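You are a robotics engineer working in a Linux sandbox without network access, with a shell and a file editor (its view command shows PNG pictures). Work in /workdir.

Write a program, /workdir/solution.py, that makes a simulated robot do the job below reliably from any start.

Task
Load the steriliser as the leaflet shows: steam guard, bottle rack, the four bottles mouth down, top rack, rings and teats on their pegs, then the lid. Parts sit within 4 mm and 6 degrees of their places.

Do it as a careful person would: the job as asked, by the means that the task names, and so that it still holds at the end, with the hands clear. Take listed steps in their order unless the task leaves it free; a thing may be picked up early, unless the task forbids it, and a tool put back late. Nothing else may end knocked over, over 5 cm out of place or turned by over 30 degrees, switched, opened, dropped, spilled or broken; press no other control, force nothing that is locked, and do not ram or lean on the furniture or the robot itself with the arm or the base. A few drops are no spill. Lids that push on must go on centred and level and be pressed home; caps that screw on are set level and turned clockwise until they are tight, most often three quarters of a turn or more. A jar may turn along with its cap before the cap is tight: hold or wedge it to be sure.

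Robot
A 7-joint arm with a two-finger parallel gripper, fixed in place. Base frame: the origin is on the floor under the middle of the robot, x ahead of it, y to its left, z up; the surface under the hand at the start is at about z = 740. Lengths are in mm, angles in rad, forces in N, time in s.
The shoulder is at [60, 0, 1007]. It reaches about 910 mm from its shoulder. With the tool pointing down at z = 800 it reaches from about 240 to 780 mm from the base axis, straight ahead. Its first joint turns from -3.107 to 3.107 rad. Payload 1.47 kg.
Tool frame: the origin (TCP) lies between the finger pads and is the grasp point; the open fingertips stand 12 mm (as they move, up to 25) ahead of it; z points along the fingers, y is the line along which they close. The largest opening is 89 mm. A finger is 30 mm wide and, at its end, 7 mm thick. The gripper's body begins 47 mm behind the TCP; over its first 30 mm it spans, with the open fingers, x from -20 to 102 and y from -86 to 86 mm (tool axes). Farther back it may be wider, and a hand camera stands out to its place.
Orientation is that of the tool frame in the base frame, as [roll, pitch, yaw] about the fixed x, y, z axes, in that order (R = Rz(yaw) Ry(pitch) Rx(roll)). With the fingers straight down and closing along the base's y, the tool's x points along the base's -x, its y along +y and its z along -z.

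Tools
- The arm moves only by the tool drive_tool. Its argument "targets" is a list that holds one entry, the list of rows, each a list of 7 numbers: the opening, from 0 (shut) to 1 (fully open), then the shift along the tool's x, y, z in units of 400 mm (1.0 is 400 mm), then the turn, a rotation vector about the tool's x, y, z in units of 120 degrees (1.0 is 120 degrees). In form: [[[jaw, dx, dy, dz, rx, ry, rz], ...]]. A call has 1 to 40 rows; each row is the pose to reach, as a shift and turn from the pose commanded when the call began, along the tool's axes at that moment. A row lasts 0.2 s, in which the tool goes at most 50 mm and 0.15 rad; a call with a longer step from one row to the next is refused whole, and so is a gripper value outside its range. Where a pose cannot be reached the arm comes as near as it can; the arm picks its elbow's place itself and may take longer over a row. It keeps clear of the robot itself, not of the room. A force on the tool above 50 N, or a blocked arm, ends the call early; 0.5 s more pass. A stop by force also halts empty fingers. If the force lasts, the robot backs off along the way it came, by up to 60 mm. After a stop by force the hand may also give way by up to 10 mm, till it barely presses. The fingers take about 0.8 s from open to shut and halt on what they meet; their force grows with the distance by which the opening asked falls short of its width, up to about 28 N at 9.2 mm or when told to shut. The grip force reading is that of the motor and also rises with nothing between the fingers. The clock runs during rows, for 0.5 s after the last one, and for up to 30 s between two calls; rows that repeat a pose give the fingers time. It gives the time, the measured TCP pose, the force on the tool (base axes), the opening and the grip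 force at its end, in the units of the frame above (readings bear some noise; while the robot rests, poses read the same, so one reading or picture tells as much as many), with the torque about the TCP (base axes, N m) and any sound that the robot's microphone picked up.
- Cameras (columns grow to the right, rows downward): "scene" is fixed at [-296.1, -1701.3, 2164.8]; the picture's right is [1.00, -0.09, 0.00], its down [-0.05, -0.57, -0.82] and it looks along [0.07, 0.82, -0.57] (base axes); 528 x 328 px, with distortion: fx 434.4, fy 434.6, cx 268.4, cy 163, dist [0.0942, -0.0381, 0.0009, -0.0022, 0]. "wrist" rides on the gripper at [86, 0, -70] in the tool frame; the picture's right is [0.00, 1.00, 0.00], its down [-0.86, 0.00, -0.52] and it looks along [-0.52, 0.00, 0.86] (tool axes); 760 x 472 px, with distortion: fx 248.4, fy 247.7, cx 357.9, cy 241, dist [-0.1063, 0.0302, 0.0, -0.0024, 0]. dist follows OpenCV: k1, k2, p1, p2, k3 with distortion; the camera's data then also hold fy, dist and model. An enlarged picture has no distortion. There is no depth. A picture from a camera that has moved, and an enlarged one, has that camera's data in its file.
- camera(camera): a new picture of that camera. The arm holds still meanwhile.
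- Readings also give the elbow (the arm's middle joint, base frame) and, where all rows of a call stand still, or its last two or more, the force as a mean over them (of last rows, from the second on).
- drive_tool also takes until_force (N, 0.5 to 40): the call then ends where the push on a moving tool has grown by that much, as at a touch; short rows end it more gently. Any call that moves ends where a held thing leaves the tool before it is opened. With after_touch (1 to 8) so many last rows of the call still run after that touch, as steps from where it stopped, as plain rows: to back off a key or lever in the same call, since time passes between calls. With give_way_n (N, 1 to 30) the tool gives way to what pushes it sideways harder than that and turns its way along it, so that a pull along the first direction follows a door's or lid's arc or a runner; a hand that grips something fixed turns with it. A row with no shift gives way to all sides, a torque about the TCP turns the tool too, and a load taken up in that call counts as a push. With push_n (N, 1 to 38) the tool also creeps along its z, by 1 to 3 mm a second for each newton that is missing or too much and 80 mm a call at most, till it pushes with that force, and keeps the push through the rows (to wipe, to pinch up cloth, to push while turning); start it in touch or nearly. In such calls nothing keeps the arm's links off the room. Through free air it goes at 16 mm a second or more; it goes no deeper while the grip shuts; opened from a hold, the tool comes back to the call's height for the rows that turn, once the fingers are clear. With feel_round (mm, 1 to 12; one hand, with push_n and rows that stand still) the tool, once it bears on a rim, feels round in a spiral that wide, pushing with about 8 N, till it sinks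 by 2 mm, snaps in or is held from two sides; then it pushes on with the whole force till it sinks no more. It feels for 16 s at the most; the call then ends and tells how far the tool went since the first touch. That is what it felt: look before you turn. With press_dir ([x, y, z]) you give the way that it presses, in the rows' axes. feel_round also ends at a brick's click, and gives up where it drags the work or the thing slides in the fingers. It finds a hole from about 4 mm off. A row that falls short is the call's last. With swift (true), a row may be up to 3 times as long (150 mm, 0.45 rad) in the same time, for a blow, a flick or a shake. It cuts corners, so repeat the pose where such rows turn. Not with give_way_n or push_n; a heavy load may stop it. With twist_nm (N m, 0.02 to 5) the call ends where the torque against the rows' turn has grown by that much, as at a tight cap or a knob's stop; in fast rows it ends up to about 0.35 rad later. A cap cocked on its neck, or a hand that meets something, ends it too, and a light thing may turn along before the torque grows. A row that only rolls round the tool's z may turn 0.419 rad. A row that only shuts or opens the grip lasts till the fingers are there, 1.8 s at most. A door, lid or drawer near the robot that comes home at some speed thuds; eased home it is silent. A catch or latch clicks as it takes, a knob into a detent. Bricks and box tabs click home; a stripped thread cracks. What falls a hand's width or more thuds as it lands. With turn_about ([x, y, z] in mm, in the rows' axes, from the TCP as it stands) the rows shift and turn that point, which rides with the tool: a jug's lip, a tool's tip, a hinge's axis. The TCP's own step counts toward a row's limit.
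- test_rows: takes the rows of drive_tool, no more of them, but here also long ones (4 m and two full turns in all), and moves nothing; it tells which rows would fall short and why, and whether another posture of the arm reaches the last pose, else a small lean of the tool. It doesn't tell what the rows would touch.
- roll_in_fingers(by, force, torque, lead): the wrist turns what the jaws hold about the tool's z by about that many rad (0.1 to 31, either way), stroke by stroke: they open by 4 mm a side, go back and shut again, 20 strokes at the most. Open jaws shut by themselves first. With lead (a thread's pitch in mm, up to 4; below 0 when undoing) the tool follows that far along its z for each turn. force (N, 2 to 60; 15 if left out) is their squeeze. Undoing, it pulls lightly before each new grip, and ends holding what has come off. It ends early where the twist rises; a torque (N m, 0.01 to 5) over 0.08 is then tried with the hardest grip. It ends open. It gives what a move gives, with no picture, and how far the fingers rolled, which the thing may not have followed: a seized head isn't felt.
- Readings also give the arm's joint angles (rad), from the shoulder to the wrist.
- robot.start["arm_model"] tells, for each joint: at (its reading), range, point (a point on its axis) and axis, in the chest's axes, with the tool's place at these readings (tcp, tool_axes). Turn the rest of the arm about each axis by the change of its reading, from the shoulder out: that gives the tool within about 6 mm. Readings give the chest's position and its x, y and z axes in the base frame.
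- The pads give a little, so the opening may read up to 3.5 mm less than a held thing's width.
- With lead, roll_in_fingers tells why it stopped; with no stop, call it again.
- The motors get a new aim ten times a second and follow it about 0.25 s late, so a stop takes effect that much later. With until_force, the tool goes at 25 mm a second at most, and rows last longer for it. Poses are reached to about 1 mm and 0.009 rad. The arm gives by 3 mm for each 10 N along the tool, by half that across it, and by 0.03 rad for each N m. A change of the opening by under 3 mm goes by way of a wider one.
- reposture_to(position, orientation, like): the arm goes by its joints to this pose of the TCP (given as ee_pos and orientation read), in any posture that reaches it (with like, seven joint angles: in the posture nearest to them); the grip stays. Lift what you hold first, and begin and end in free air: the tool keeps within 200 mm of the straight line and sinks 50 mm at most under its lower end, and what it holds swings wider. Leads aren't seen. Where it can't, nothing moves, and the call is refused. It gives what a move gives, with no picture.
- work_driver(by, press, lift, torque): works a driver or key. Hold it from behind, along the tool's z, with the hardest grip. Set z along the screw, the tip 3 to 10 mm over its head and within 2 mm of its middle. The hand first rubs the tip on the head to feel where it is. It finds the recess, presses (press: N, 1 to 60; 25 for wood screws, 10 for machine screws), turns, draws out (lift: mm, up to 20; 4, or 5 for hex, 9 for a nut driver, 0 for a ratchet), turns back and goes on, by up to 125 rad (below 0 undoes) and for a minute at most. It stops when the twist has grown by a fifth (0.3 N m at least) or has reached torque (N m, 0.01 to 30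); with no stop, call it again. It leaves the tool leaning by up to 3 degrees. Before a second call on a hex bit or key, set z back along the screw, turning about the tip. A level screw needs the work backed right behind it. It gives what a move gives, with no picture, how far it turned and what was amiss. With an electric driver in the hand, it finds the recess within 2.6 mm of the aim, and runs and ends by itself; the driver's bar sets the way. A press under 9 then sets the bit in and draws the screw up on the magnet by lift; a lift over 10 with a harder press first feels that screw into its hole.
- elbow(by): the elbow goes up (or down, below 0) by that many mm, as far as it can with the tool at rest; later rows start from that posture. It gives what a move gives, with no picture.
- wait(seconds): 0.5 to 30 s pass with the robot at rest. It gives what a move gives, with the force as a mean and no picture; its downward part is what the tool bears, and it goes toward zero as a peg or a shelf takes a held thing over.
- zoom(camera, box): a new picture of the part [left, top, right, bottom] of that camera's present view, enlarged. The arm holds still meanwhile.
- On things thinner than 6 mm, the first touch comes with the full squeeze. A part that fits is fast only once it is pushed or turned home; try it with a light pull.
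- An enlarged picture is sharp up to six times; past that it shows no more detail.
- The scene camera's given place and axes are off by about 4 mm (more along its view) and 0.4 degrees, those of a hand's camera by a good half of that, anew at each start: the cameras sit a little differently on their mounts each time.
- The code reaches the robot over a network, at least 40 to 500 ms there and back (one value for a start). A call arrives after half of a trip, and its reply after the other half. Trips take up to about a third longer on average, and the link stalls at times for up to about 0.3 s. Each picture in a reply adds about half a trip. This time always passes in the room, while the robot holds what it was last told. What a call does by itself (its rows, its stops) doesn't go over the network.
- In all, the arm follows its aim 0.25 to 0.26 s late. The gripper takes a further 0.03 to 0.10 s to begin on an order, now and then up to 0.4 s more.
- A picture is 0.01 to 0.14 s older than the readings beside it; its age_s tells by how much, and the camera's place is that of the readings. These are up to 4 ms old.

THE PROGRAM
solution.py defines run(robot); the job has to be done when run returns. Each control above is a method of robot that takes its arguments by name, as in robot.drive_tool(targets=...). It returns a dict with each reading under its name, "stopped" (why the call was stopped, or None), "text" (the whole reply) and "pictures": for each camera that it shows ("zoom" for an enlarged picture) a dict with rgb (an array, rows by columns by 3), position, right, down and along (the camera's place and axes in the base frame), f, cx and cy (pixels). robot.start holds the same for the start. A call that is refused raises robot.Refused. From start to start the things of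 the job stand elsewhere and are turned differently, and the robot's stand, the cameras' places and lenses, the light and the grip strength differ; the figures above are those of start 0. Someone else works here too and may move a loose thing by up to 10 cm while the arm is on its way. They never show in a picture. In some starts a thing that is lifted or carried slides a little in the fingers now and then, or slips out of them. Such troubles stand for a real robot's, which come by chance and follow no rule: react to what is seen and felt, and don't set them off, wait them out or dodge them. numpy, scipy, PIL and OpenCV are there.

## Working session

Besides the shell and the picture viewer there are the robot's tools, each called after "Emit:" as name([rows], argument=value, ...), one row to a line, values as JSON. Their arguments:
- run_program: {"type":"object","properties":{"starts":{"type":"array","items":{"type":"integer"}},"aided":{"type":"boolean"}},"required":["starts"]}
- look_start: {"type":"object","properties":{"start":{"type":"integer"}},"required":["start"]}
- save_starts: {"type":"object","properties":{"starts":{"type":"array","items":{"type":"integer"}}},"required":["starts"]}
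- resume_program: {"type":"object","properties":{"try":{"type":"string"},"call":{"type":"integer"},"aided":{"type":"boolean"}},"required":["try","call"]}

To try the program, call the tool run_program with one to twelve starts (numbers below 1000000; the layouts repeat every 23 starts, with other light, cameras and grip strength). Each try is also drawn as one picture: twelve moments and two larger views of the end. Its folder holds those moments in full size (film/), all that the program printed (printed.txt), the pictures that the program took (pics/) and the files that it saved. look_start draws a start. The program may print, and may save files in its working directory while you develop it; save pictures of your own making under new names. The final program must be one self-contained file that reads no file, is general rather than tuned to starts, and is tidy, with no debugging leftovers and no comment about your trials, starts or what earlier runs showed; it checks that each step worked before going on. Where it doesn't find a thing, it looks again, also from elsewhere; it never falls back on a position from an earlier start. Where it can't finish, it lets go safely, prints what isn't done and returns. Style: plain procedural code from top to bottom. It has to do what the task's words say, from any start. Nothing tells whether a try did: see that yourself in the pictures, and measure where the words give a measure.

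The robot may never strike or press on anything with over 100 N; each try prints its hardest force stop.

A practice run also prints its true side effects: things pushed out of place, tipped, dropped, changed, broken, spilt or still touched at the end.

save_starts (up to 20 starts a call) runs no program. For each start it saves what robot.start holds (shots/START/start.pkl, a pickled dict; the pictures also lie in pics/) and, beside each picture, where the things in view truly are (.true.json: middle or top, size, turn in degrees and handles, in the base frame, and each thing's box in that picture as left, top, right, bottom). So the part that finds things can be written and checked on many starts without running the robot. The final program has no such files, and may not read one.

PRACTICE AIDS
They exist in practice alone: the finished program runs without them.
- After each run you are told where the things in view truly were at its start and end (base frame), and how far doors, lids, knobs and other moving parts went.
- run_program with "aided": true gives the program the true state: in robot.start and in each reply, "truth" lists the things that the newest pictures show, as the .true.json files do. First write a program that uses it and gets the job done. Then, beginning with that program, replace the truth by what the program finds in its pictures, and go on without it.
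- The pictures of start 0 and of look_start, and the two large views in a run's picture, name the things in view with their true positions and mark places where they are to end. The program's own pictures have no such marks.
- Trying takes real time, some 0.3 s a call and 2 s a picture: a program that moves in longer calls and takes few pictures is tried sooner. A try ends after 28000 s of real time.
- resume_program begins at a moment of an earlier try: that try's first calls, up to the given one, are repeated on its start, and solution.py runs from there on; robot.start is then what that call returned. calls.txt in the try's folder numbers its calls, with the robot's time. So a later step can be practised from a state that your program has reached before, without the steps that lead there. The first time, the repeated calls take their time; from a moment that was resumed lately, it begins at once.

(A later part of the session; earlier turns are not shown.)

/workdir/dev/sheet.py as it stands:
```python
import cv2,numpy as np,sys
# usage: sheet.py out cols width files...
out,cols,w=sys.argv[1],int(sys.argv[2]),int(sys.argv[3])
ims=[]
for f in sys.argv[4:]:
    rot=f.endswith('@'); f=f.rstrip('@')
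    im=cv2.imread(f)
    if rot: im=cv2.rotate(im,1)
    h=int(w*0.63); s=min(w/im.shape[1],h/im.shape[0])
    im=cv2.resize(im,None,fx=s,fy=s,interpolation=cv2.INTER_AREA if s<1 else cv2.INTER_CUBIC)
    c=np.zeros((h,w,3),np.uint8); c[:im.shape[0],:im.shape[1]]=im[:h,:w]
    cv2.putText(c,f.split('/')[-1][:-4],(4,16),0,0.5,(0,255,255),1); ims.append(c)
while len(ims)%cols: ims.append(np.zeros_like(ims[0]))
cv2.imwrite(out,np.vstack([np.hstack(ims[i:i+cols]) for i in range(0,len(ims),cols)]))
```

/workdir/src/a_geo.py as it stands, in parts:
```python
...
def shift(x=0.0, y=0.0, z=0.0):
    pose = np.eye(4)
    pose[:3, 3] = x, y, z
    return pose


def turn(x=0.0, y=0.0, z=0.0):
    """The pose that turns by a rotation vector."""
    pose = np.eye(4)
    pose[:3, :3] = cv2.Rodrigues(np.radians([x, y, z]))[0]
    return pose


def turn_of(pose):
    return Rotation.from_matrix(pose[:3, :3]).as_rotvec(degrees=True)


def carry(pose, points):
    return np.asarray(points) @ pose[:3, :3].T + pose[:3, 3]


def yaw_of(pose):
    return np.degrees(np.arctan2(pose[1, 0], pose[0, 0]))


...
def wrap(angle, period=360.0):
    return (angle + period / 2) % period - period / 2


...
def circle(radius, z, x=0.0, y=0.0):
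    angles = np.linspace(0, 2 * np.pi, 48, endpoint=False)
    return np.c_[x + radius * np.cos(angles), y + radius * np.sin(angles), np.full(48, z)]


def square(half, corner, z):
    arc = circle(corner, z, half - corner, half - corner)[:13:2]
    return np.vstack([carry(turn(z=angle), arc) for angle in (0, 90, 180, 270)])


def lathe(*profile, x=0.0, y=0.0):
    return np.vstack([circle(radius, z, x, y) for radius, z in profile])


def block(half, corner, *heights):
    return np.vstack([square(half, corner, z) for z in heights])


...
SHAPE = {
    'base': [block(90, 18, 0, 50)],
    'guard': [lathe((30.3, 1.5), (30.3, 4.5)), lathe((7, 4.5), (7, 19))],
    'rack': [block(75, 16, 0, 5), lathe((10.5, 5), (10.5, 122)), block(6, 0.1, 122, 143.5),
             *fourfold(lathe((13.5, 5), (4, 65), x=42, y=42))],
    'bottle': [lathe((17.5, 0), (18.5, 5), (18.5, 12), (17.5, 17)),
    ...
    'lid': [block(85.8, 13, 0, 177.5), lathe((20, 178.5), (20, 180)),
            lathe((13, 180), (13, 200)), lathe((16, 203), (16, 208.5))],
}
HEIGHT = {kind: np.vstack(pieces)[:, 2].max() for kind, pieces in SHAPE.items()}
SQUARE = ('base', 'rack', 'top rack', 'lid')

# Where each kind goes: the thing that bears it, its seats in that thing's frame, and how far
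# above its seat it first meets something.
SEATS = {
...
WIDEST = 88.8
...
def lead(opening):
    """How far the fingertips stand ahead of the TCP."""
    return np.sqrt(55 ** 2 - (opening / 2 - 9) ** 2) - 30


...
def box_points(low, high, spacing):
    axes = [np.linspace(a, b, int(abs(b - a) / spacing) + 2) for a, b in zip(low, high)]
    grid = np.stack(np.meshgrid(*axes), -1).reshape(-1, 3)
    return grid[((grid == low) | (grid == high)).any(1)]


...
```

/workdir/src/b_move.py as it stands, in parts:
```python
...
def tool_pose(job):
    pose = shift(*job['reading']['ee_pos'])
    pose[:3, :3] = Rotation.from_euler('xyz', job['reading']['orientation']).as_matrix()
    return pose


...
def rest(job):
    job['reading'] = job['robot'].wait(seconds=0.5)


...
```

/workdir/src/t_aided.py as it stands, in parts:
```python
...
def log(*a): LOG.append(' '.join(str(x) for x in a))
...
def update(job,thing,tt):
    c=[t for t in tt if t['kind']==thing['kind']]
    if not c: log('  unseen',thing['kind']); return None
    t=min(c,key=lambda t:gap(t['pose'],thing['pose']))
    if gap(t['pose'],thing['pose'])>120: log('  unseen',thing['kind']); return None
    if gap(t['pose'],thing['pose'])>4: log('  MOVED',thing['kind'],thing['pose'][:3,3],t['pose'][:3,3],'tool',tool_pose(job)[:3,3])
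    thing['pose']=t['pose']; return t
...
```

View /workdir/runs/008_start2/film.png

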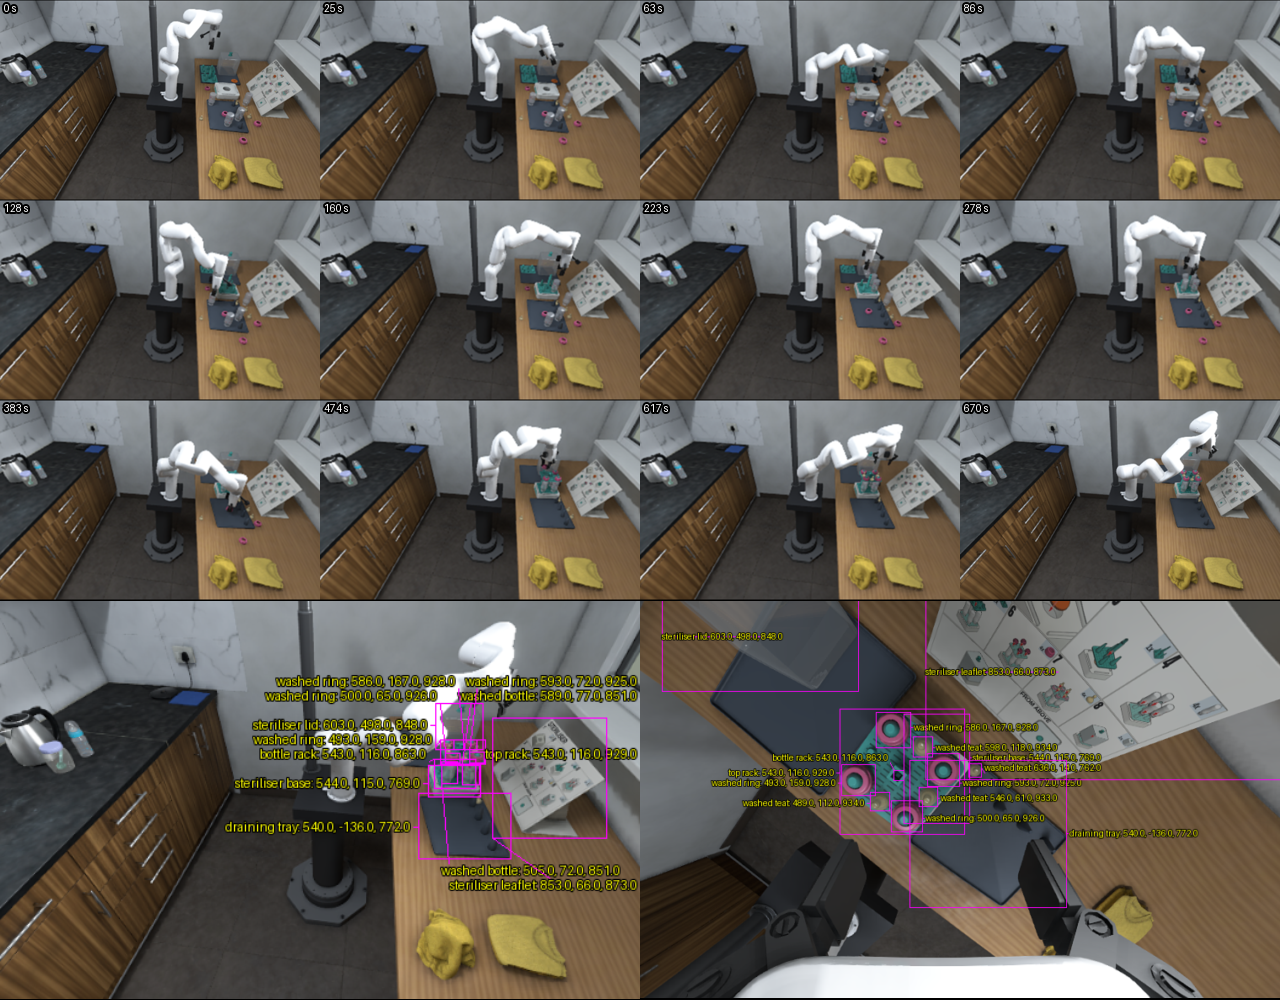

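```bash
cd /workdir; tail -8 runs/008_start2/log.txt | cut -c1-170; for s in 0 1 4; do tail -7 runs/008_start$s/log.txt | cut -c1-130 | grep -v -E "shut|seated"; done; ls runs/008_start2/*lid*.png; cd runs/008_start0; python3 ../../dev/sheet.py ../../view/a.png 4 400 $(ls p0*guard.png | head -8 | grep -v seated) $(ls p0*_*rack.png | grep -v top | grep -v -E "seated|around") $(ls p0*bottle.png | head -8| grep -v -E "seated|around") | head
```

```text
  placed [ 0.  -1.8  1. ] tilt 1 yaw -18 
lid at [603. 498. 744.] r 735 twist -12 lean 20 plan 1.9s t=618
   shut d [-0.   0.  -0.2] tilt 0 dyaw 0.0 op 0.1 16.2 [0.6, -0.8, 0.6]
   lifted d [-0.2  0.2 -3.9] tilt 0 dyaw -0.0 op 0.1 16.4 [-0.3, -0.3, 0.4]
   above d [  60.   383.5 -236.1] tilt 0 dyaw -1.0 op 0.1 16.1 [0.9, 0.2, 0.2]
  e1 [-0.  -0.2  0.5] seat [ 0.4 -0.8 -3.8] [0.2, 0.1, 0.3] 
   seated d [ 58.6 383.5 -42.5] tilt 0 dyaw -2.8 op 0.1 15.7 [0.2, 0.1, 0.3]
  unseen lid
lid at [605. 598. 744.] r 800 twist -23 lean 40 plan 2.1s t=541
   lifted d [-0.  -0.2  0.9] tilt 0 dyaw -0.0 op 30.7 27.8 [0.0, -0.6, -3.2]
   above d [0.1 0.2 1. ] tilt 1 dyaw -0.1 op 30.7 27.6 [-0.1, 0.6, -3.2]
  e1 [ 0.3  0.4 -1. ] seat [-0.   0.5 -0.8] [0.1, 0.8, -0.1] 
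  placed [-0.1 -1.   0. ] tilt 0 yaw 0 
lid at [653. 550. 744.] r 799 twist -13 lean 40 plan 3.2s t=626
   lifted d [ 0.7  0.1 -0.6] tilt 0 dyaw -0.0 op 30.9 28.2 [-0.5, -0.1, -3.4]
   above d [ 1.5 -0.1 -0.3] tilt 0 dyaw 0.4 op 30.9 28.2 [-0.3, -0.2, -3.4]
  e1 [-0.   0.2  0.5] seat [1.3 2.2 0.2] [0.1, -0.7, -2.5] stopped in row 9: the force on
  placed [ 0.8 -1.2  0. ] tilt 0 yaw 0 
lid at [201. 725. 744.] r 736 twist -4 lean 20 plan 2.0s t=562
   lifted d [ 1.1  0.9 -0.3] tilt 0 dyaw -0.0 op 30.9 23.8 [0.4, 0.7, -4.8]
   above d [0.3 1.  0.4] tilt 0 dyaw 0.3 op 30.9 24.3 [1.3, -0.8, -3.6]
  e1 [ 0.2 -0.  -0.4] seat [ 0.3  1.1 -0.1] [-0.8, -0.5, -2.3] stopped in row 8: the force on
  placed [0.8 0.7 0. ] tilt 0 yaw 0 
runs/008_start2/p125_hoverlid.png
runs/008_start2/p126_aroundlid.png
runs/008_start2/p127_shutlid.png
runs/008_start2/p128_liftedlid.png
runs/008_start2/p129_abovelid.png
runs/008_start2/p130_widelid.png
runs/008_start2/p131_seatedlid.png
runs/008_start2/p132_afterlid.png
```

View /workdir/view/a.png

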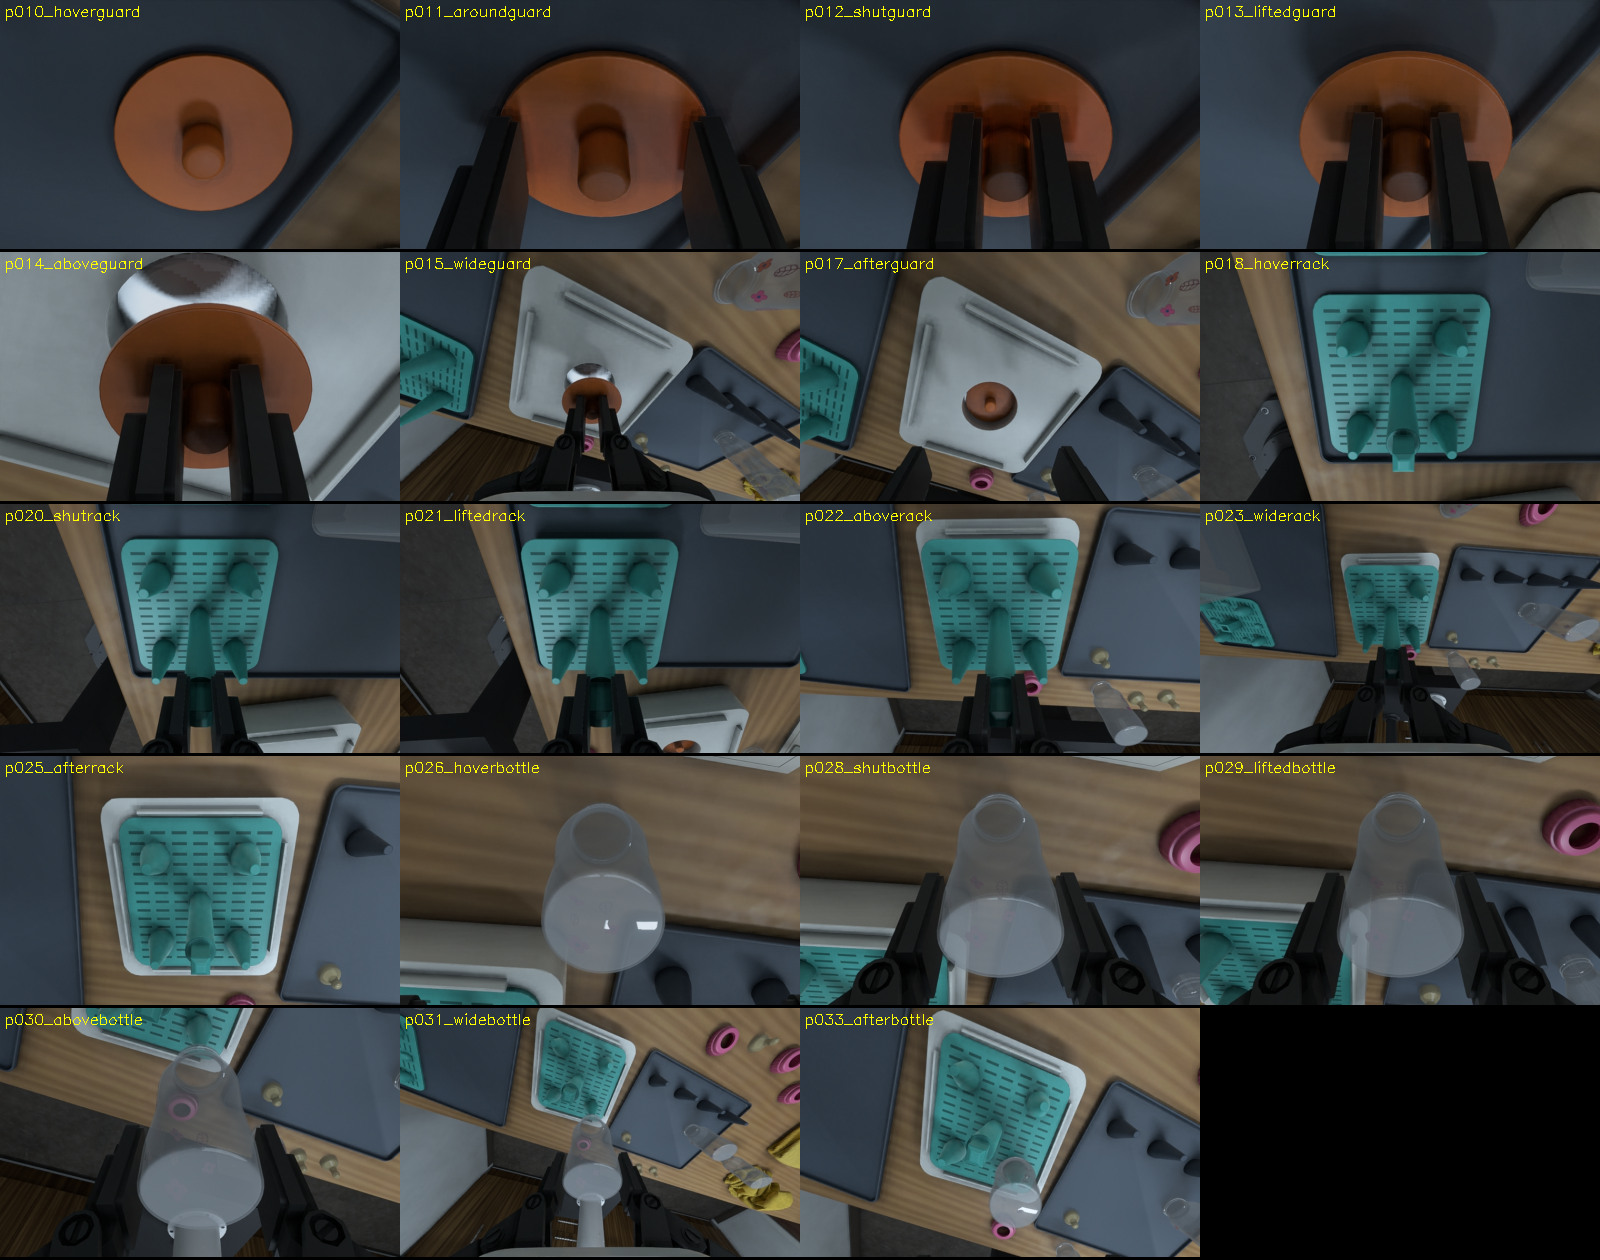

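```bash
cd /workdir; tail -12 runs/008_start2/calls.txt | cut -c1-200; python3 - <<'EOF'
import pickle,numpy as np
M=pickle.load(open('runs/008_start2/meta.pkl','rb'))
for m in M[124:130]: print(m['tag'],m['tool'][:3,3].round(),m['tool'][:3,2].round(2))
EOF
cd runs/008_start0; python3 ../../dev/sheet.py ../../view/a.png 4 400 $(ls p*toprack.png | grep -v -E "seated|around|shut|wide") $(ls p*ring.png | tail -8| grep -v -E "seated|around|shut|wide") $(ls p*teat.png | tail -8| grep -v -E "seated|around|shut|wide")  $(ls p*lid.png | grep -v -E "around|shut|wide|seated") $(ls ../008_start4/p*lid.png | grep -v -E "around|shut|wide|seated")
```

```text
509 649.8 s drive_tool
510 650.7 s drive_tool
511 651.6 s drive_tool
512 652.5 s drive_tool
513 661.3 s drive_tool
514 663.6 s drive_tool
515 663.8 s zoom
516 665.2 s drive_tool
517 666.8 s drive_tool
518 668.0 s drive_tool
519 669.2 s wait
520 669.4 s zoom
after teat [ 596.  120. 1042.] [ 0.02  0.17 -0.99]
hover lid [ 622.  412. 1033.] [ 0.24  0.21 -0.95]
around lid [ 618.  424. 1018.] [ 0.25  0.22 -0.94]
shut lid [ 618.  424. 1018.] [ 0.25  0.22 -0.94]
lifted lid [ 618.  424. 1022.] [ 0.25  0.22 -0.94]
above lid [ 559.   42. 1254.] [ 0.25  0.23 -0.94]
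```

View /workdir/view/a.png

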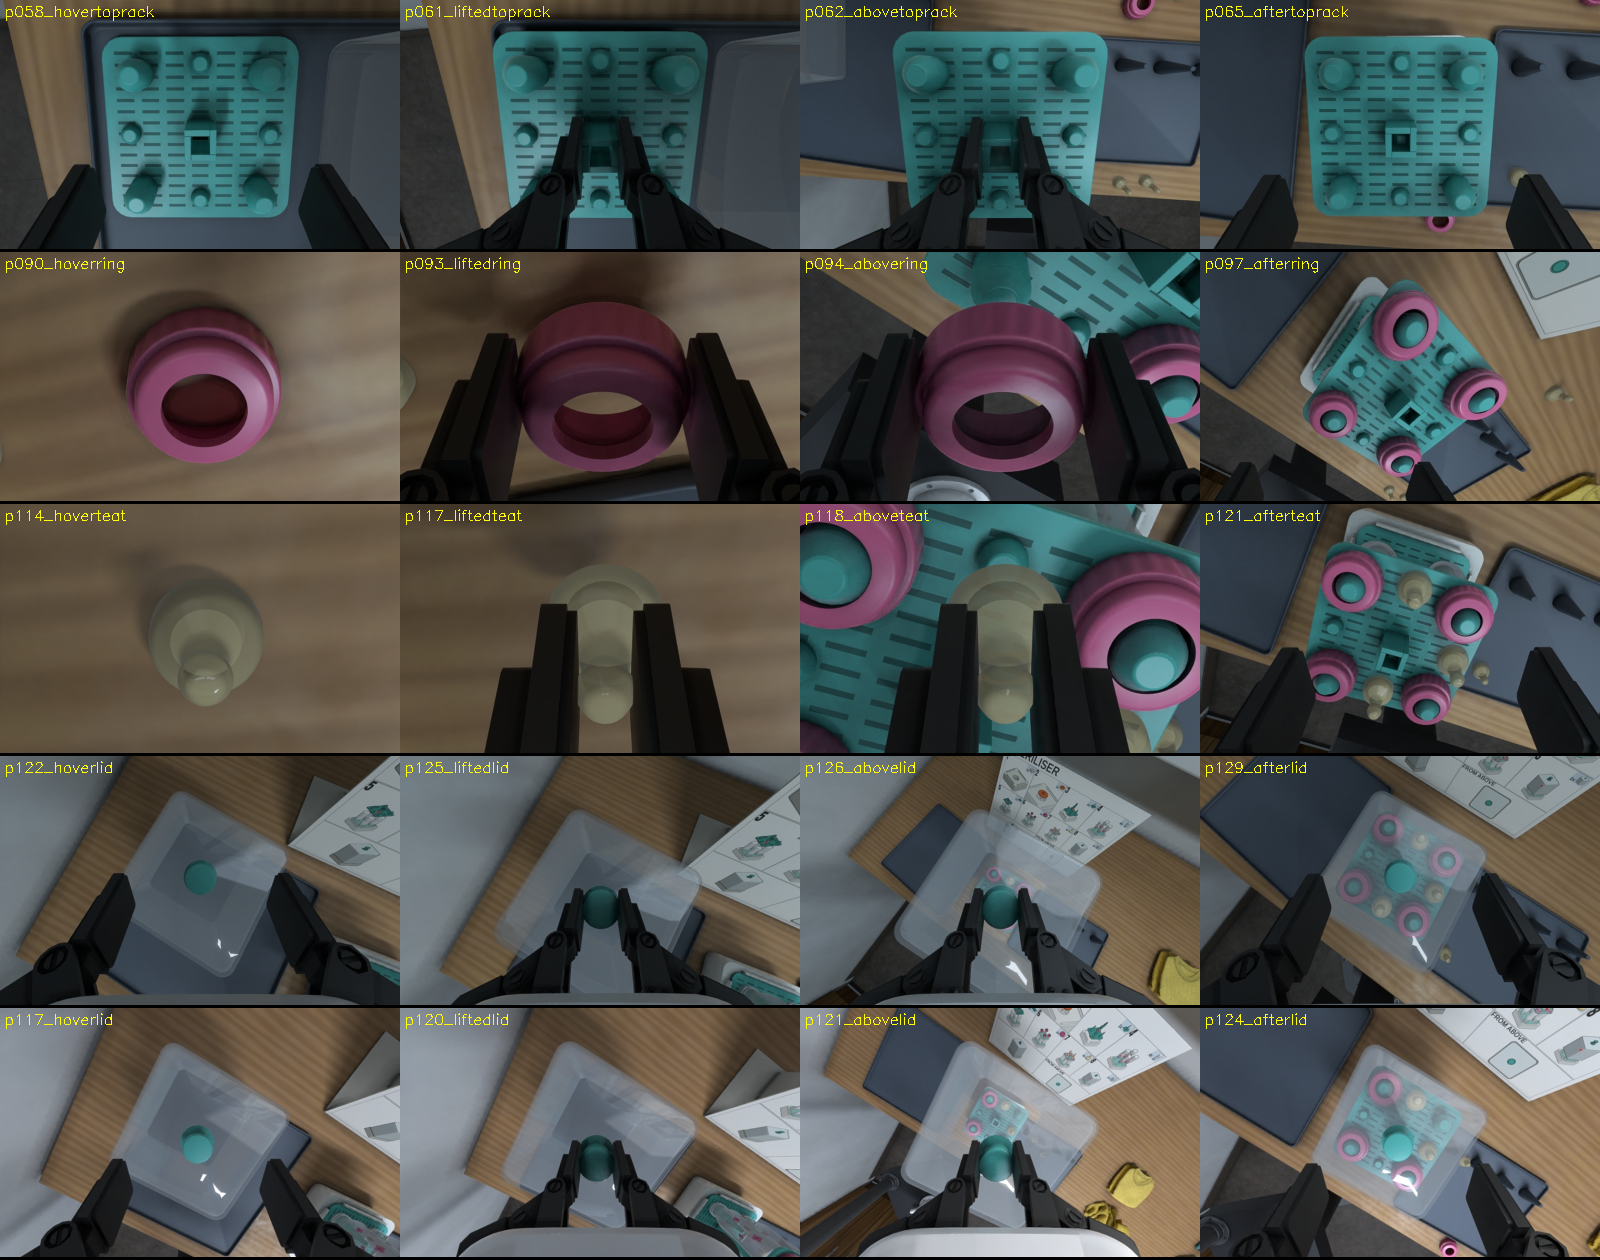

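```bash
cd /workdir; cat > dev/data.py <<'EOF'
import sys,glob,pickle,json,os
sys.path.insert(0,'.')
import numpy as np, cv2
np.set_printoptions(precision=2, suppress=True, linewidth=200)
NAMES={'steriliser base':'base','steam guard':'guard','bottle rack':'rack','top rack':'top rack','steriliser lid':'lid','washed bottle':'bottle','washed ring':'ring','washed teat':'teat'}
def load7(n):
    o=pickle.load(open(f'runs/007_start{n}/out.pkl','rb')); return o
def load8(d):
    M=pickle.load(open(f'runs/{d}/meta.pkl','rb'))
    for i,m in enumerate(M): m['file']=glob.glob(f'runs/{d}/p{i:03d}_*')[0]
    return M
def rgb(m): return cv2.imread(m['file'])[:,:,::-1].copy()
EOF
cat > dev/col.py <<'EOF'
from data import *
def pr(p,P):
    d=np.array(P,float)-p['position']; return np.stack([d@p['right'],d@p['down']],-1)/(d@p['along'])[...,None]*p['f']+[p['cx'],p['cy']]
for n in range(12):
    o=load7(n); S={}
    for k in ('ov0','ov1','ov2','ov3'):
        p=o[k]; im=cv2.GaussianBlur(p['rgb'].astype(np.float32),(0,0),0.8)
        def add(name,P):
            u,v=pr(p,P)
            if 5<u<755 and 5<v<275: S.setdefault(name,[]).append(im[int(v+.5),int(u+.5)])
        S.setdefault('body',[]).append(im[450:465,300:420].mean((0,1)))
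        S.setdefault('fing',[]).append(im[310:330,235:250].mean((0,1)))
        for t in p['truth']:
            k2=NAMES.get(t['name']); c=np.array(t['centre']); f=t['foot_top_z'][0]
            if k2=='base': add('base',[c[0]+50,c[1],790]); add('wood',[c[0]-130,c[1],740])
            if k2=='guard': add('guard',[c[0]+20,c[1],f+4])
            if k2=='rack': add('teal',[c[0],c[1],f+60])
            if k2=='lid': add('knob',[c[0],c[1],f+205])
            if k2=='ring': add('ring',[c[0]+18,c[1],f+19])
            if k2=='teat': add('teatW' if f<742 else 'teatT',[c[0],c[1],f+12])
            if k2=='ring' and f>742: add('tray',[c[0]+32,c[1],f])
    M={k:np.median(v,0) for k,v in S.items()}; w=M['base']
    ch=lambda c:np.log([c[0]/c[1],c[2]/c[1]])*100
    print(n,'base%4d%4d L%3d'%(*ch(w),w[1]),*['%s%4d%4d'%(k[:5],*(ch(M[k])-ch(w))) if k in M else ' '*13 for k in ('body','wood','teatW','teatT','tray','guard','ring','teal','knob')],'fing %d'%M['fing'][1])
EOF
python3 dev/col.py
```

```text
0 base  -8   4 L188 body   1  -1 wood  21 -29 teatW   9 -25                             guard  67 -80 ring  64  28 teal -89  -4               fing 31
1 base  -2   1 L189 body   1  -1 wood  23 -35 teatW   7 -22 teatT   6 -22 tray  -2  13 guard  66 -91 ring  60  29 teal -84  -5               fing 29
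2 base  -4   3 L133 body   2   0 wood  23 -21 teatW  10 -24               tray  -5  13 guard  69 -83 ring  63  19 teal -89  -4 knob -78  -1 fing 45
3 base  -7   1 L234 body   3  -2               teatW   7 -21 teatT   3 -18 tray   0  16 guard  64 -80 ring  51  24 teal -86  -3 knob -79  -1 fing 35
4 base  -4   3 L211 body   3  -3 wood   9  -8 teatW   9 -22 teatT   7 -21 tray  -2  16 guard  66 -81 ring  64  31 teal -86  -4 knob -81  -2 fing 36
5 base  -6  -2 L207 body   0   2 wood  27 -33               teatT   7 -23 tray  -7  12 guard  67 -84 ring  59  21 teal -84  -5               fing 36
6 base  -4   2 L175 body   0   2 wood   8  -7 teatW   8 -21 teatT   8 -23 tray  -3  15 guard  69 -83 ring  57  22 teal -84  -2 knob -80  -2 fing 35
7 base  -6   1 L233 body  -1   2               teatW   7 -23 teatT   7 -20               guard  66 -84 ring  55  23 teal -80  -3 knob -77  -2 fing 34
8 base   6 -13 L182 body   0   1 wood  25 -30 teatW   9 -26               tray   6  12 guard  70 -95 ring  61  31 teal -78  -6               fing 31
9 base  -8   0 L200 body   2  -3               teatW   8 -23 teatT   7 -23 tray  -7  13 guard  66 -79 ring  61  27 teal -90  -6 knob -79  -3 fing 32
10 base  -6   0 L232 body   1   0 wood  23 -28 teatW   7 -21 teatT   7 -21 tray   4  16 guard  64 -85 ring  54  30 teal -84  -4 knob -77  -2 fing 38
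11 base   0  -3 L168 body   0   3                                                         guard  70 -92 ring  64  28 teal -93  -5 knob -78  -2 fing 32
```

```bash
cd /workdir; cat > dev/ortho.py <<'EOF'
from data import *
seen={}
for d in sorted(glob.glob('runs/008_*')):
    for m in load8(d[5:]):
        for t in m['truth'] or []:
            if t['name'] not in NAMES: seen.setdefault((t['name'],d),t)
for k,t in seen.items(): print(k[1][-6:],t)
def pr(p,P):
    d=np.array(P,float)-p['position']; z=np.maximum(d@p['along'],1); return np.stack([d@p['right'],d@p['down']],-1)/z[...,None]*p['f']+[p['cx'],p['cy']]
X,Y=np.meshgrid(np.arange(1000,-100,-2.5),np.arange(900,-600,-2.5),indexing='ij'); ims=[]
for n in (0,2,4,7,9,10):
    o=load7(n); S=[]
    for k in range(5):
        p=o['ov%d'%k]; uv=pr(p,np.dstack([X,Y,X*0+745])).astype(np.float32); im=p['rgb'].astype(np.float32); im/=im[450:465,300:420].mean((0,1))/200
        im[410:]=np.nan; im[275:,:290]=np.nan; im[275:,430:]=np.nan
        S.append(cv2.remap(im,uv[...,0],uv[...,1],1,borderValue=(np.nan,)*3))
    ims.append(np.nan_to_num(np.nanmedian(S,0)).clip(0,255).astype(np.uint8)[:,:,::-1])
cv2.imwrite('view/a.png',np.vstack([np.hstack(ims[:3]),np.hstack(ims[3:])]))
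EOF
python3 dev/ortho.py 2>&1 | grep -v -i warn
```

```text
  ims.append(np.nan_to_num(np.nanmedian(S,0)).clip(0,255).astype(np.uint8)[:,:,::-1])
```

View /workdir/view/a.png

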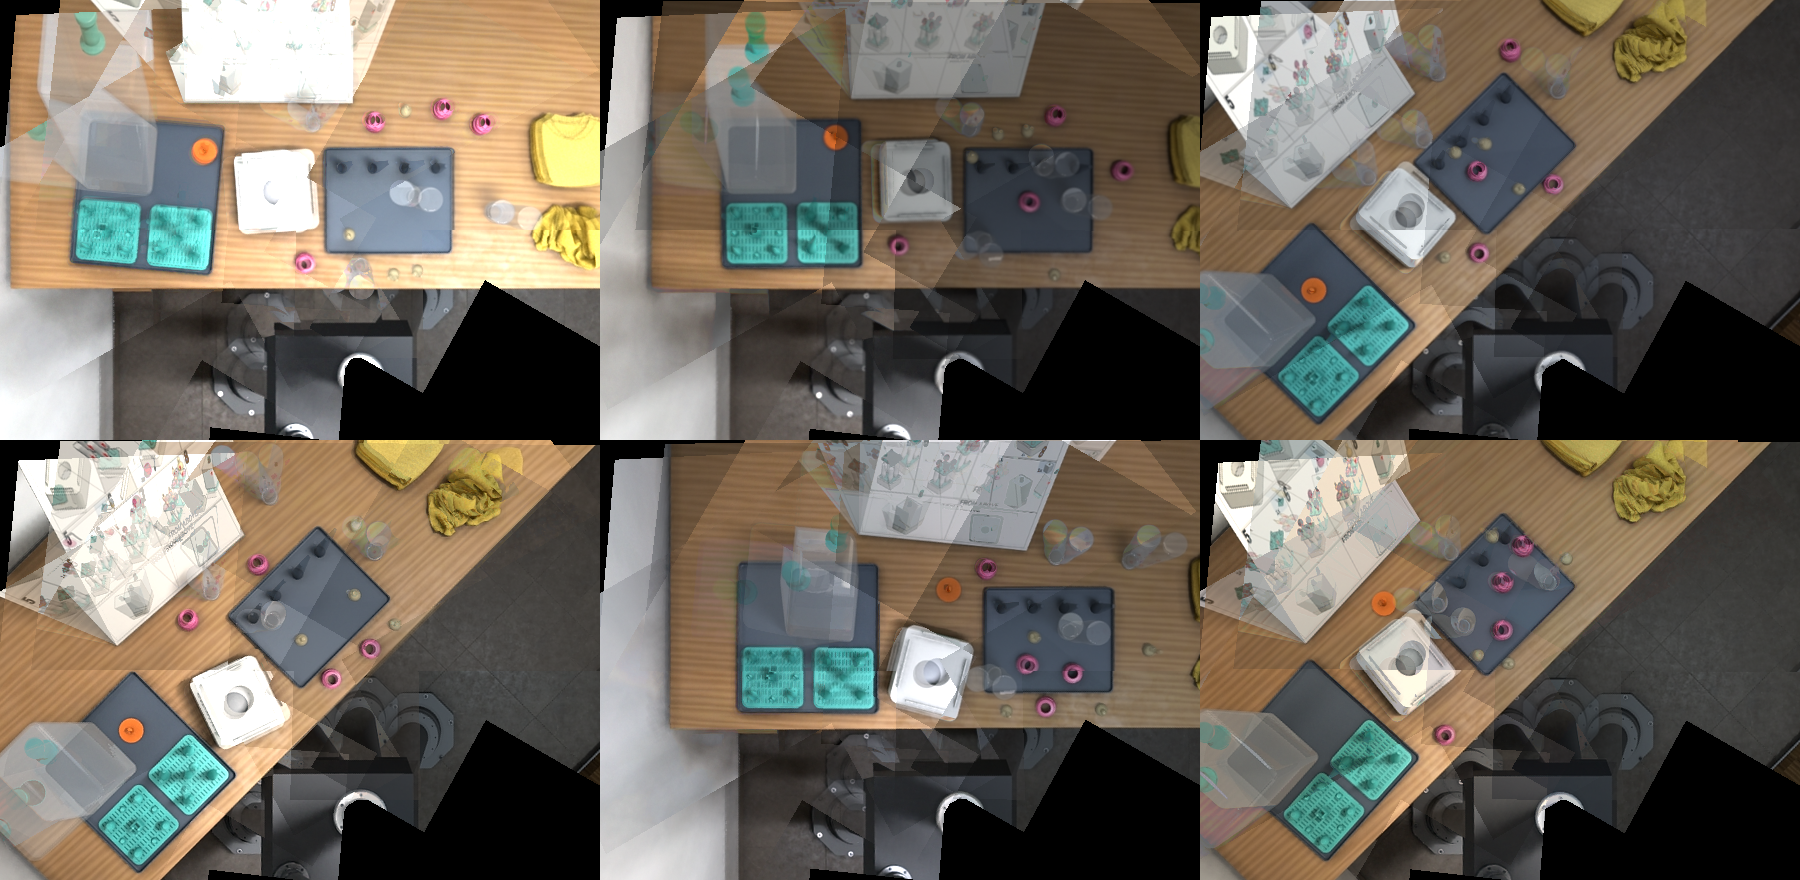

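```bash
cd /workdir; python3 - <<'EOF'
s=open('src/a_geo.py').read()
s=s.replace('''def square(half, corner, z):
    arc = circle(corner, z, half - corner, half - corner)[:13:2]
    return np.vstack([carry(turn(z=angle), arc) for angle in (0, 90, 180, 270)])
''','''def oblong(half_x, half_y, corner, z):
    arc = circle(corner, z, half_x - corner, half_y - corner)[:13:2]
    return np.vstack([arc, arc[::-1] * [-1, 1, 1], arc * [-1, -1, 1], arc[::-1] * [1, -1, 1]])
''').replace("np.vstack([square(half, corner, z) for z in heights])","np.vstack([oblong(half, half, corner, z) for z in heights])")
s=s.replace('''            lathe((13, 180), (13, 200)), lathe((16, 203), (16, 208.5))],
}
''','''            lathe((13, 180), (13, 200)), lathe((16, 203), (16, 208.5))],
    'rack tray': [np.vstack([oblong(175, 185, 10, z) for z in (0, 10)])],
    'draining tray': [np.vstack([oblong(160, 130, 10, z) for z in (0, 10)]),
                      *(lathe((16, 4), (4, 64), x=x, y=88) for x in (-117, -39, 39, 117))],
    'leaflet': [np.array([[x, y, z] for x in (-210, 210) for y, z in ((0, 0), (135, 265), (204, 0))])],
}
''')
open('src/a_geo.py','w').write(s)
EOF
cat > src/c_see.py <<'EOF'
# ---------------------------------------------------------------- pictures

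# Rims inside a thing's outline: +1 where the inside looks more like the thing, -1 where less,
# 0 where it may be either.
RIMS = {
    'base': [(circle(31.45, 50), 0)],
    'bottle': [(circle(23.5, 110.5), 1)],
    'ring': [(circle(12.8, 21), 0)],
    'top rack': [],
    'lid': [(oblong(84, 84, 11, 0), -1), (SHAPE['lid'][3], 0)],
}


def view_of(shot):
    view = shift(*shot['position'])
    axes = np.column_stack([shot['right'], shot['down'], shot['along']])
    view[:3, :3] = Rotation.from_matrix(axes).as_matrix()
    return view


def zoom_box(job, points):
    """The part of the hand camera's plain picture that holds these points."""
    lens = job['robot'].start['pictures']['wrist']
    size = np.array(lens['rgb'].shape[1::-1], float)
    if points is None:
        return [0, 0, int(size[0]), int(size[1])]
    local = carry(np.linalg.inv(tool_pose(job) @ job['mount']), points)
    rays = np.clip(local[:, :2] / np.maximum(local[:, 2:], 20), -1.6, 1.6)
    spread = (rays ** 2).sum(1, keepdims=True)
    bend = 1 + lens['dist'][0] * spread + lens['dist'][1] * spread ** 2
    pixels = np.clip(rays * bend * lens['f'] + [lens['cx'], lens['cy']], 0, size)
    half = size / 2 * np.clip(((np.ptp(pixels, axis=0) * 1.15 + 40) / size).max(), 1 / 6, 1)
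    middle = np.clip((pixels.min(0) + pixels.max(0)) / 2, half, size - half)
    return [int(edge) for edge in np.r_[middle - half, middle + half]]


def make_picture(job, shot, opening):
    rgb = cv2.GaussianBlur(shot['rgb'].astype(np.float32), (0, 0), 0.7) / job['cast']
    picture = {'rgb': rgb, 'view': view_of(shot), 'f': shot['f'], 'centre': (shot['cx'], shot['cy'])}
    picture['tool'] = picture['view'] @ np.linalg.inv(job['mount'])
    picture['clear'] = np.zeros(rgb.shape[:2], np.uint8)
    picture['clear'][3:-3, 3:-3] = 1
    for piece in hand_pieces(opening):
        cover(job, picture, picture['clear'], carry(picture['tool'], piece))
    return picture


def take_picture(job, points=None):
    """An undistorted picture from the hand at rest, enlarged round these points."""
    rest(job)
    shot = job['robot'].zoom(camera='wrist', box=zoom_box(job, points))['pictures']['zoom']
    return make_picture(job, shot, job['reading']['opening'])


def project(job, picture, points, skew=None):
    view = picture['view'] @ (job['skew'] if skew is None else skew)
    local = (np.asarray(points) - view[:3, 3]) @ view[:3, :3]
    return local[..., :2] / np.maximum(local[..., 2:], 5) * picture['f'] + picture['centre']


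def cover(job, picture, mask, points):
    """Clear the part of a mask that a convex piece covers."""
    pixels = np.clip(project(job, picture, points), -20000, 20000).astype(np.int32)
    cv2.fillConvexPoly(mask, cv2.convexHull(pixels), 0)


def read(image, pixels, outside=0):
    pixels = np.clip(pixels, -9, 30000).astype(np.float32)
    return cv2.remap(image, pixels[..., 0], pixels[..., 1], cv2.INTER_LINEAR, borderValue=outside)


def hand_pieces(opening):
    """Convex pieces that hold all of the hand that its camera sees."""
    inner, tip, pieces = opening / 2, lead(opening), []
    for low, high in (((-16, inner - 1, tip - 40), (16, inner + 8.5, tip + 1.5)),
                      ((-16, inner, tip - 50), (16, inner + 15, tip - 9)),
                      ((-19, inner - 2, -60), (19, inner + 24, tip - 32)),
                      ((-19, 8, -75), (19, inner + 45, tip - 52))):
        corners = box_points(low, high, 1000)
        pieces += [corners, corners * [1, -1, 1]]
    return pieces + [box_points((-38, -70, -75), (38, 70, -50), 1000)]


def likeness(kind, rgb):
    """How much each colour is like that of this kind; pale things go by their darkest channel."""
    logs = 100 * np.log(np.maximum(rgb, 0) + 2)
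    red, blue = logs[..., 0] - logs[..., 1], logs[..., 2] - logs[..., 1]
    if kind in ('rack', 'top rack', 'knob'):
        return np.clip((-red - 25) / 35, 0, 1)
    if kind == 'guard':
        return np.clip(np.minimum((red - 32) / 22, (-blue - 35) / 25), 0, 1)
    if kind == 'ring':
        return np.clip((blue + 1.3 * red - 25) / 45, 0, 1)
    if kind == 'teat':
        return np.exp(-((red - 5) / 12) ** 2 - (np.maximum(abs(blue + 24) - 4, 0) / 10) ** 2)
    if kind.endswith('tray'):
        return np.clip((blue - red + 20) / 30, 0, 1)
    return logs.min(-1) / (60 if kind in ('base', 'leaflet') else 25)


# ---------------------------------------------------------------- measuring by edges


def outline(job, picture, kind, pose, clear):
    """Points of a thing that lie on its edges in this picture, with outward normals and signs."""
    pieces = [(piece, 1) for piece in SHAPE[kind]]
    hulls, found = [], []
    for piece, sign in pieces + RIMS.get(kind, []):
        pixels = project(job, picture, carry(pose, piece)).astype(np.float32)
        order = cv2.convexHull(pixels, returnPoints=False).ravel()
        order = np.r_[order, order[0]]
        hulls.append(pixels[order])
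        marks = np.r_[0, np.cumsum(np.linalg.norm(np.diff(pixels[order], axis=0), axis=1) + 1e-6)]
        along = np.arange(0.5, marks[-1], max(3.0, marks[-1] / 240))
        side = np.searchsorted(marks, along) - 1
        share = ((along - marks[side]) / np.diff(marks)[side])[:, None]
        first, second = order[side], order[side + 1]
        normals = (pixels[second] - pixels[first])[:, ::-1] * [1, -1] / np.diff(marks)[side, None]
        found.append(np.c_[piece[first] * (1 - share) + piece[second] * share, normals,
                           np.full(len(side), sign), np.full(len(side), len(found) < len(pieces))])
    found = np.vstack(found)
    pixels, bare = project(job, picture, carry(pose, found[:, :3])), np.ones_like(clear)
    for hull in hulls[:len(pieces)]:
        cv2.fillConvexPoly(bare, np.clip(hull * 8, -1e6, 1e6).astype(np.int32), 0, shift=3)
    keep = (read(bare, (pixels + 2 * found[:, 3:5])[None])[0] > 0) | (found[:, 6] == 0)
    keep &= read(clear, pixels[None] + np.array([-3, 0, 3])[:, None, None] * found[:, 3:5]).all(0)
    return found[keep, :3], found[keep, 3:5], found[keep, 5]


def find_edges(job, picture, kind, pose, clear, reach):
    """For each visible point of the outline, the best edge within `reach` pixels across it."""
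    points, normals, signs = outline(job, picture, kind, pose, clear)
    if len(points) == 0:
        return points, normals, normals, signs
    pixels = project(job, picture, carry(pose, points))
    steps = np.arange(-2 * int(reach + 4), 2 * int(reach + 4) + 1) / 2
    lines = pixels[:, None] + steps[:, None] * normals[:, None]
    beside = (normals[:, ::-1] * [1, -1])[:, None]
    colours = np.mean([read(picture['rgb'], lines + step * beside) for step in (-1.5, 0, 1.5)], 0)
    like = likeness(kind, colours)
    jump = np.linalg.norm(colours[:, 8:-4] - colours[:, 4:-8], axis=2) / (colours.mean((1, 2))[:, None] + 20)
    fall = (like[:, :-12] - like[:, 12:]) * signs[:, None]
    fall[signs == 0] = 1
    score = np.sqrt(jump) * np.clip(fall, 0, 0.6) * (1 - 0.4 * (steps[6:-6] / (reach + 2)) ** 2)
    peak = (jump[:, 1:-1] >= jump[:, :-2]) & (jump[:, 1:-1] > jump[:, 2:])
    score = score[:, 1:-1] * peak * read(clear, lines)[:, 7:-7] * (jump[:, 1:-1] > 0.035) * (fall[:, 1:-1] > 0.12)
    rows, best = np.arange(len(points)), score.argmax(1)
    before, at, after = (jump[rows, best + k] for k in range(3))
    offset = steps[7:-7][best] + np.clip((after - before) / (4 * (2 * at - before - after) + 1e-9), -0.25, 0.25)
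    return points, normals, pixels + offset[:, None] * normals, score.max(1) > 0


def nudge(values):
    return shift(*values[:3]) @ turn(*values[3:])


def fit(job, pictures, kind, pose, spread, reach, pivot=0.0, skew_spread=(0,) * 6, hidden_by=()):
    """Move a thing's pose, and with `skew_spread` the camera's, until its edges lie on those seen.

    `spread` tells how far each may go along and about its own axes, turning at height `pivot`;
    `reach` is how far off the edges may be at first. Gives the pose, the share of the visible
    outline that agrees with it, and the camera's skew.
    """
    spread = np.r_[spread, skew_spread].astype(float)
    free, values, clears, scales = np.flatnonzero(spread), np.zeros(12), [], []
    for picture in pictures:
        clears.append(picture['clear'].copy())
        for points in hidden_by:
            cover(job, picture, clears[-1], points)
        scales.append(picture['f'] / np.linalg.norm(picture['view'][:3, 3] - carry(pose, (0, 0, HEIGHT[kind] / 2))))

    def poses(values):
        return pose @ shift(z=pivot) @ nudge(values[:6]) @ shift(z=-pivot), job['skew'] @ nudge(values[6:])

    def misses(values, edges):
        moved, skew = poses(values)
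        return np.concatenate([((project(job, picture, carry(moved, points), skew) - seen) * normals).sum(1)
                               for picture, (points, normals, seen, _) in zip(pictures, edges)])

    for stage in reach * np.array([1, 0.6, 0.35, 0.2, 0.1, 0, 0]):
        moved, skew = poses(values)
        reaches = [np.clip(stage * scale, 2.5, 60) for scale in scales]
        edges = [find_edges(dict(job, skew=skew), picture, kind, moved, clear, pixels)
                 for picture, clear, pixels in zip(pictures, clears, reaches)]
        good = np.concatenate([edge[3] for edge in edges])
        if good.sum() < 12:
            return pose, 0.0, job['skew']
        widths = np.concatenate([np.full(len(edge[3]), pixels) for edge, pixels in zip(edges, reaches)])
        for narrowing in (1.5, 3, 4):
            miss = misses(values, edges)
            slope = np.column_stack([misses(values + 0.01 * np.eye(12)[k], edges) - miss for k in free]) / 0.01
            weights = good / (1 + (miss * narrowing / widths) ** 2) ** 2 / widths ** 2
            values[free] -= np.linalg.solve(slope.T * weights @ slope + np.diag(spread[free] ** -2.0),
                                            slope.T * weights @ miss + values[free] / spread[free] ** 2)
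    near = np.concatenate([np.full(len(edge[3]), max(1.5, 0.7 * scale)) for edge, scale in zip(edges, scales)])
    moved, skew = poses(values)
    return moved, np.mean(good & (abs(misses(values, edges)) < near)), skew


EOF
cat > dev/vis.py <<'EOF'
from data import *
import types
S=types.ModuleType('S')
exec(compile(''.join(open('src/'+f).read() for f in sorted(os.listdir('src')) if f[0] in 'abcdefg'),'core','exec'),S.__dict__)
globals().update({k:v for k,v in S.__dict__.items() if not k.startswith('__')})
def tthings(tr):
    out=[]
    for t in tr or []:
        if t['name'] in NAMES:
            k=NAMES[t['name']]; c=t['centre']
            out.append(dict(kind=k,pose=shift(c[0],c[1],t['foot_top_z'][0])@turn(z=t['yaw']),tilt=t['tilt'],centre=np.array(c)))
    return out
def mkjob(n,wide):
    s=pickle.load(open(f'shots/{n}/start.pkl','rb')); chest=shift(*s['chest position']); chest[:3,:3]=np.array(s['chest axes']).T
    job=dict(robot=types.SimpleNamespace(start=s),reading=s,arm=s['arm_model'],chest=chest,shoulder=carry(chest,s['arm_model']['point'][0]),jaw=WIDEST,held=None,grip=None,things=[],skew=np.eye(4),table=740.)
    job['mount']=np.linalg.inv(tool_pose(job))@view_of(s['pictures']['wrist'])
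    w=wide[450:465,300:420].reshape(-1,3).mean(0); job['cast']=(w/w[1]).astype(np.float32)
    return job
def pic8(job,m): return make_picture(job,dict(m['pic'],rgb=rgb(m)),m['opening'])
def draw(job,pic,kind,pose,hidden=(),gain=1.5,im=None):
    clear=pic['clear'].copy()
    for p in hidden: cover(job,pic,clear,p)
    if im is None:
        im=np.clip(pic['rgb'][:,:,::-1]*gain,0,255).astype(np.uint8).copy()
        cv2.drawContours(im,cv2.findContours(clear,cv2.RETR_LIST,1)[0],-1,(255,128,0),1)
    P,N,Q,good=find_edges(job,pic,kind,pose,clear,2.5)
    if len(P):
        uv=project(job,pic,carry(pose,P))
        for p,q,g in zip(uv,Q,good): cv2.circle(im,(int(p[0]*8),int(p[1]*8)),10,(0,255,0) if g and np.linalg.norm(p-q)<1.5 else (0,0,255),-1,cv2.LINE_AA,3)
    return im
def sheet(ims,cols,w,name='view/a.png'):
    ims=[cv2.resize(i,(w,int(w*473/760)),interpolation=cv2.INTER_AREA) for i in ims]
    while len(ims)%cols: ims.append(ims[0]*0)
    cv2.imwrite(name,np.vstack([np.hstack(ims[i:i+cols]) for i in range(0,len(ims),cols)]))
def cal8(n,M):
    job=mkjob(n,rgb(M[1])); C=[m for m in M if m['tag']=='cal']; B=[t for t in tthings(C[0]['truth']) if t['kind']=='base'][0]
    pose,q,job['skew']=fit(job,[pic8(job,m) for m in C],'base',B['pose']@shift(2,2,0),(5,5,1,0,0,3),10,skew_spread=(4,4,5,.5,.5,.5))
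    return job,pose,q,B['pose']
EOF
cat > dev/t1.py <<'EOF'
from vis import *
import time
for n in range(12):
    o=load7(n); job=mkjob(n,o['ov1']['rgb']); P=[make_picture(job,p,88.8) for k,p in o.items() if k.startswith('base')]
    B=[t for t in tthings(o['base0']['truth']) if t['kind']=='base'][0]['pose']; t0=time.time()
    pose,q,sk=fit(job,P,'base',B@shift(2,2,0),(5,5,1,0,0,3),10,skew_spread=(4,4,5,.5,.5,.5))
    print(n,len(P),pose[:3,3]-B[:3,3],'%.2f q %.2f'%(wrap(yaw_of(pose)-yaw_of(B)),q),sk[:3,3],turn_of(sk),'%.1fs'%(time.time()-t0))
ims=[]
for n in (0,4):
    M=load8(f'008_start{n}'); job,pose,q,B=cal8(n,M); print(n,pose[:3,3]-B[:3,3],q,job['skew'][:3,3],turn_of(job['skew']))
    D=np.array([np.r_[(np.linalg.inv(m['tool']@job['mount'])@view_of(m['pic']))[:3,3],turn_of(np.linalg.inv(m['tool']@job['mount'])@view_of(m['pic']))] for m in M]); print(D.mean(0),D.std(0))
    ims+=[draw(job,pic8(job,m),'base',pose) for m in (M[1],M[6],M[15])]
sheet(ims,3,600)
EOF
python3 dev/t1.py
```

```text
0 5 [ 0.43 -0.3   0.75] 0.27 q 0.98 [-0.53 -1.82  5.93] [ 0.09 -0.08  0.09] 0.4s
1 5 [-0.34 -0.05  0.44] -0.27 q 1.00 [0.93 0.96 1.12] [-0.1  -0.06  0.1 ] 0.3s
2 5 [-0.18 -0.18  0.4 ] -0.36 q 1.00 [ 0.05 -0.37  0.85] [-0.03 -0.08  0.26] 0.3s
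3 4 [ 0.49 -0.12  1.01] -0.54 q 1.00 [ 1.64  1.59 -1.7 ] [ 0.05 -0.11  0.13] 0.2s
4 5 [-1.09 -0.29  0.66] 0.63 q 1.00 [-0.89  0.5   1.18] [-0.07 -0.01 -0.39] 0.4s
5 5 [-0.25  0.41  0.21] -0.40 q 1.00 [-1.13 -1.27 -0.24] [ 0.03 -0.1   0.11] 0.3s
6 5 [ 0.22 -0.21  0.44] 0.36 q 1.00 [ 1.95 -1.5  -2.27] [ 0.03 -0.21  0.02] 0.4s
7 4 [0.1  0.21 0.45] -0.35 q 1.00 [-1.15  1.35 -0.63] [-0.02 -0.01  0.06] 0.2s
8 5 [ 0.06 -0.63  0.58] -0.41 q 0.99 [0.39 3.2  2.  ] [ 0.07 -0.18  0.47] 0.3s
9 4 [-0.18 -0.16  1.25] 0.01 q 1.00 [ 1.73 -0.21  3.39] [ 0.1   0.01 -0.21] 0.3s
10 5 [-1.02  0.15  0.53] 0.15 q 1.00 [ 2.72 -0.6   2.23] [ 0.02 -0.11 -0.12] 0.3s
11 4 [-0.16 -0.6   0.45] -0.13 q 1.00 [-1.29  0.66 -3.17] [ 0.04 -0.1   0.29] 0.2s
0 [ 0.39 -0.36  0.51] 0.9994131455399061 [-0.73 -2.68  6.29] [-0.07 -0.04  0.02]
[ 0.45 -0.3  -0.27  0.16  0.05 -0.  ] [0.19 0.24 0.18 0.05 0.05 0.04]
4 [-1.07 -0.32  0.39] 0.9982798165137615 [-1.65  0.74  1.4 ] [-0.01  0.12 -0.25]
[ 0.05  0.04  0.09 -0.12 -0.02  0.06] [0.22 0.23 0.19 0.05 0.05 0.04]
```

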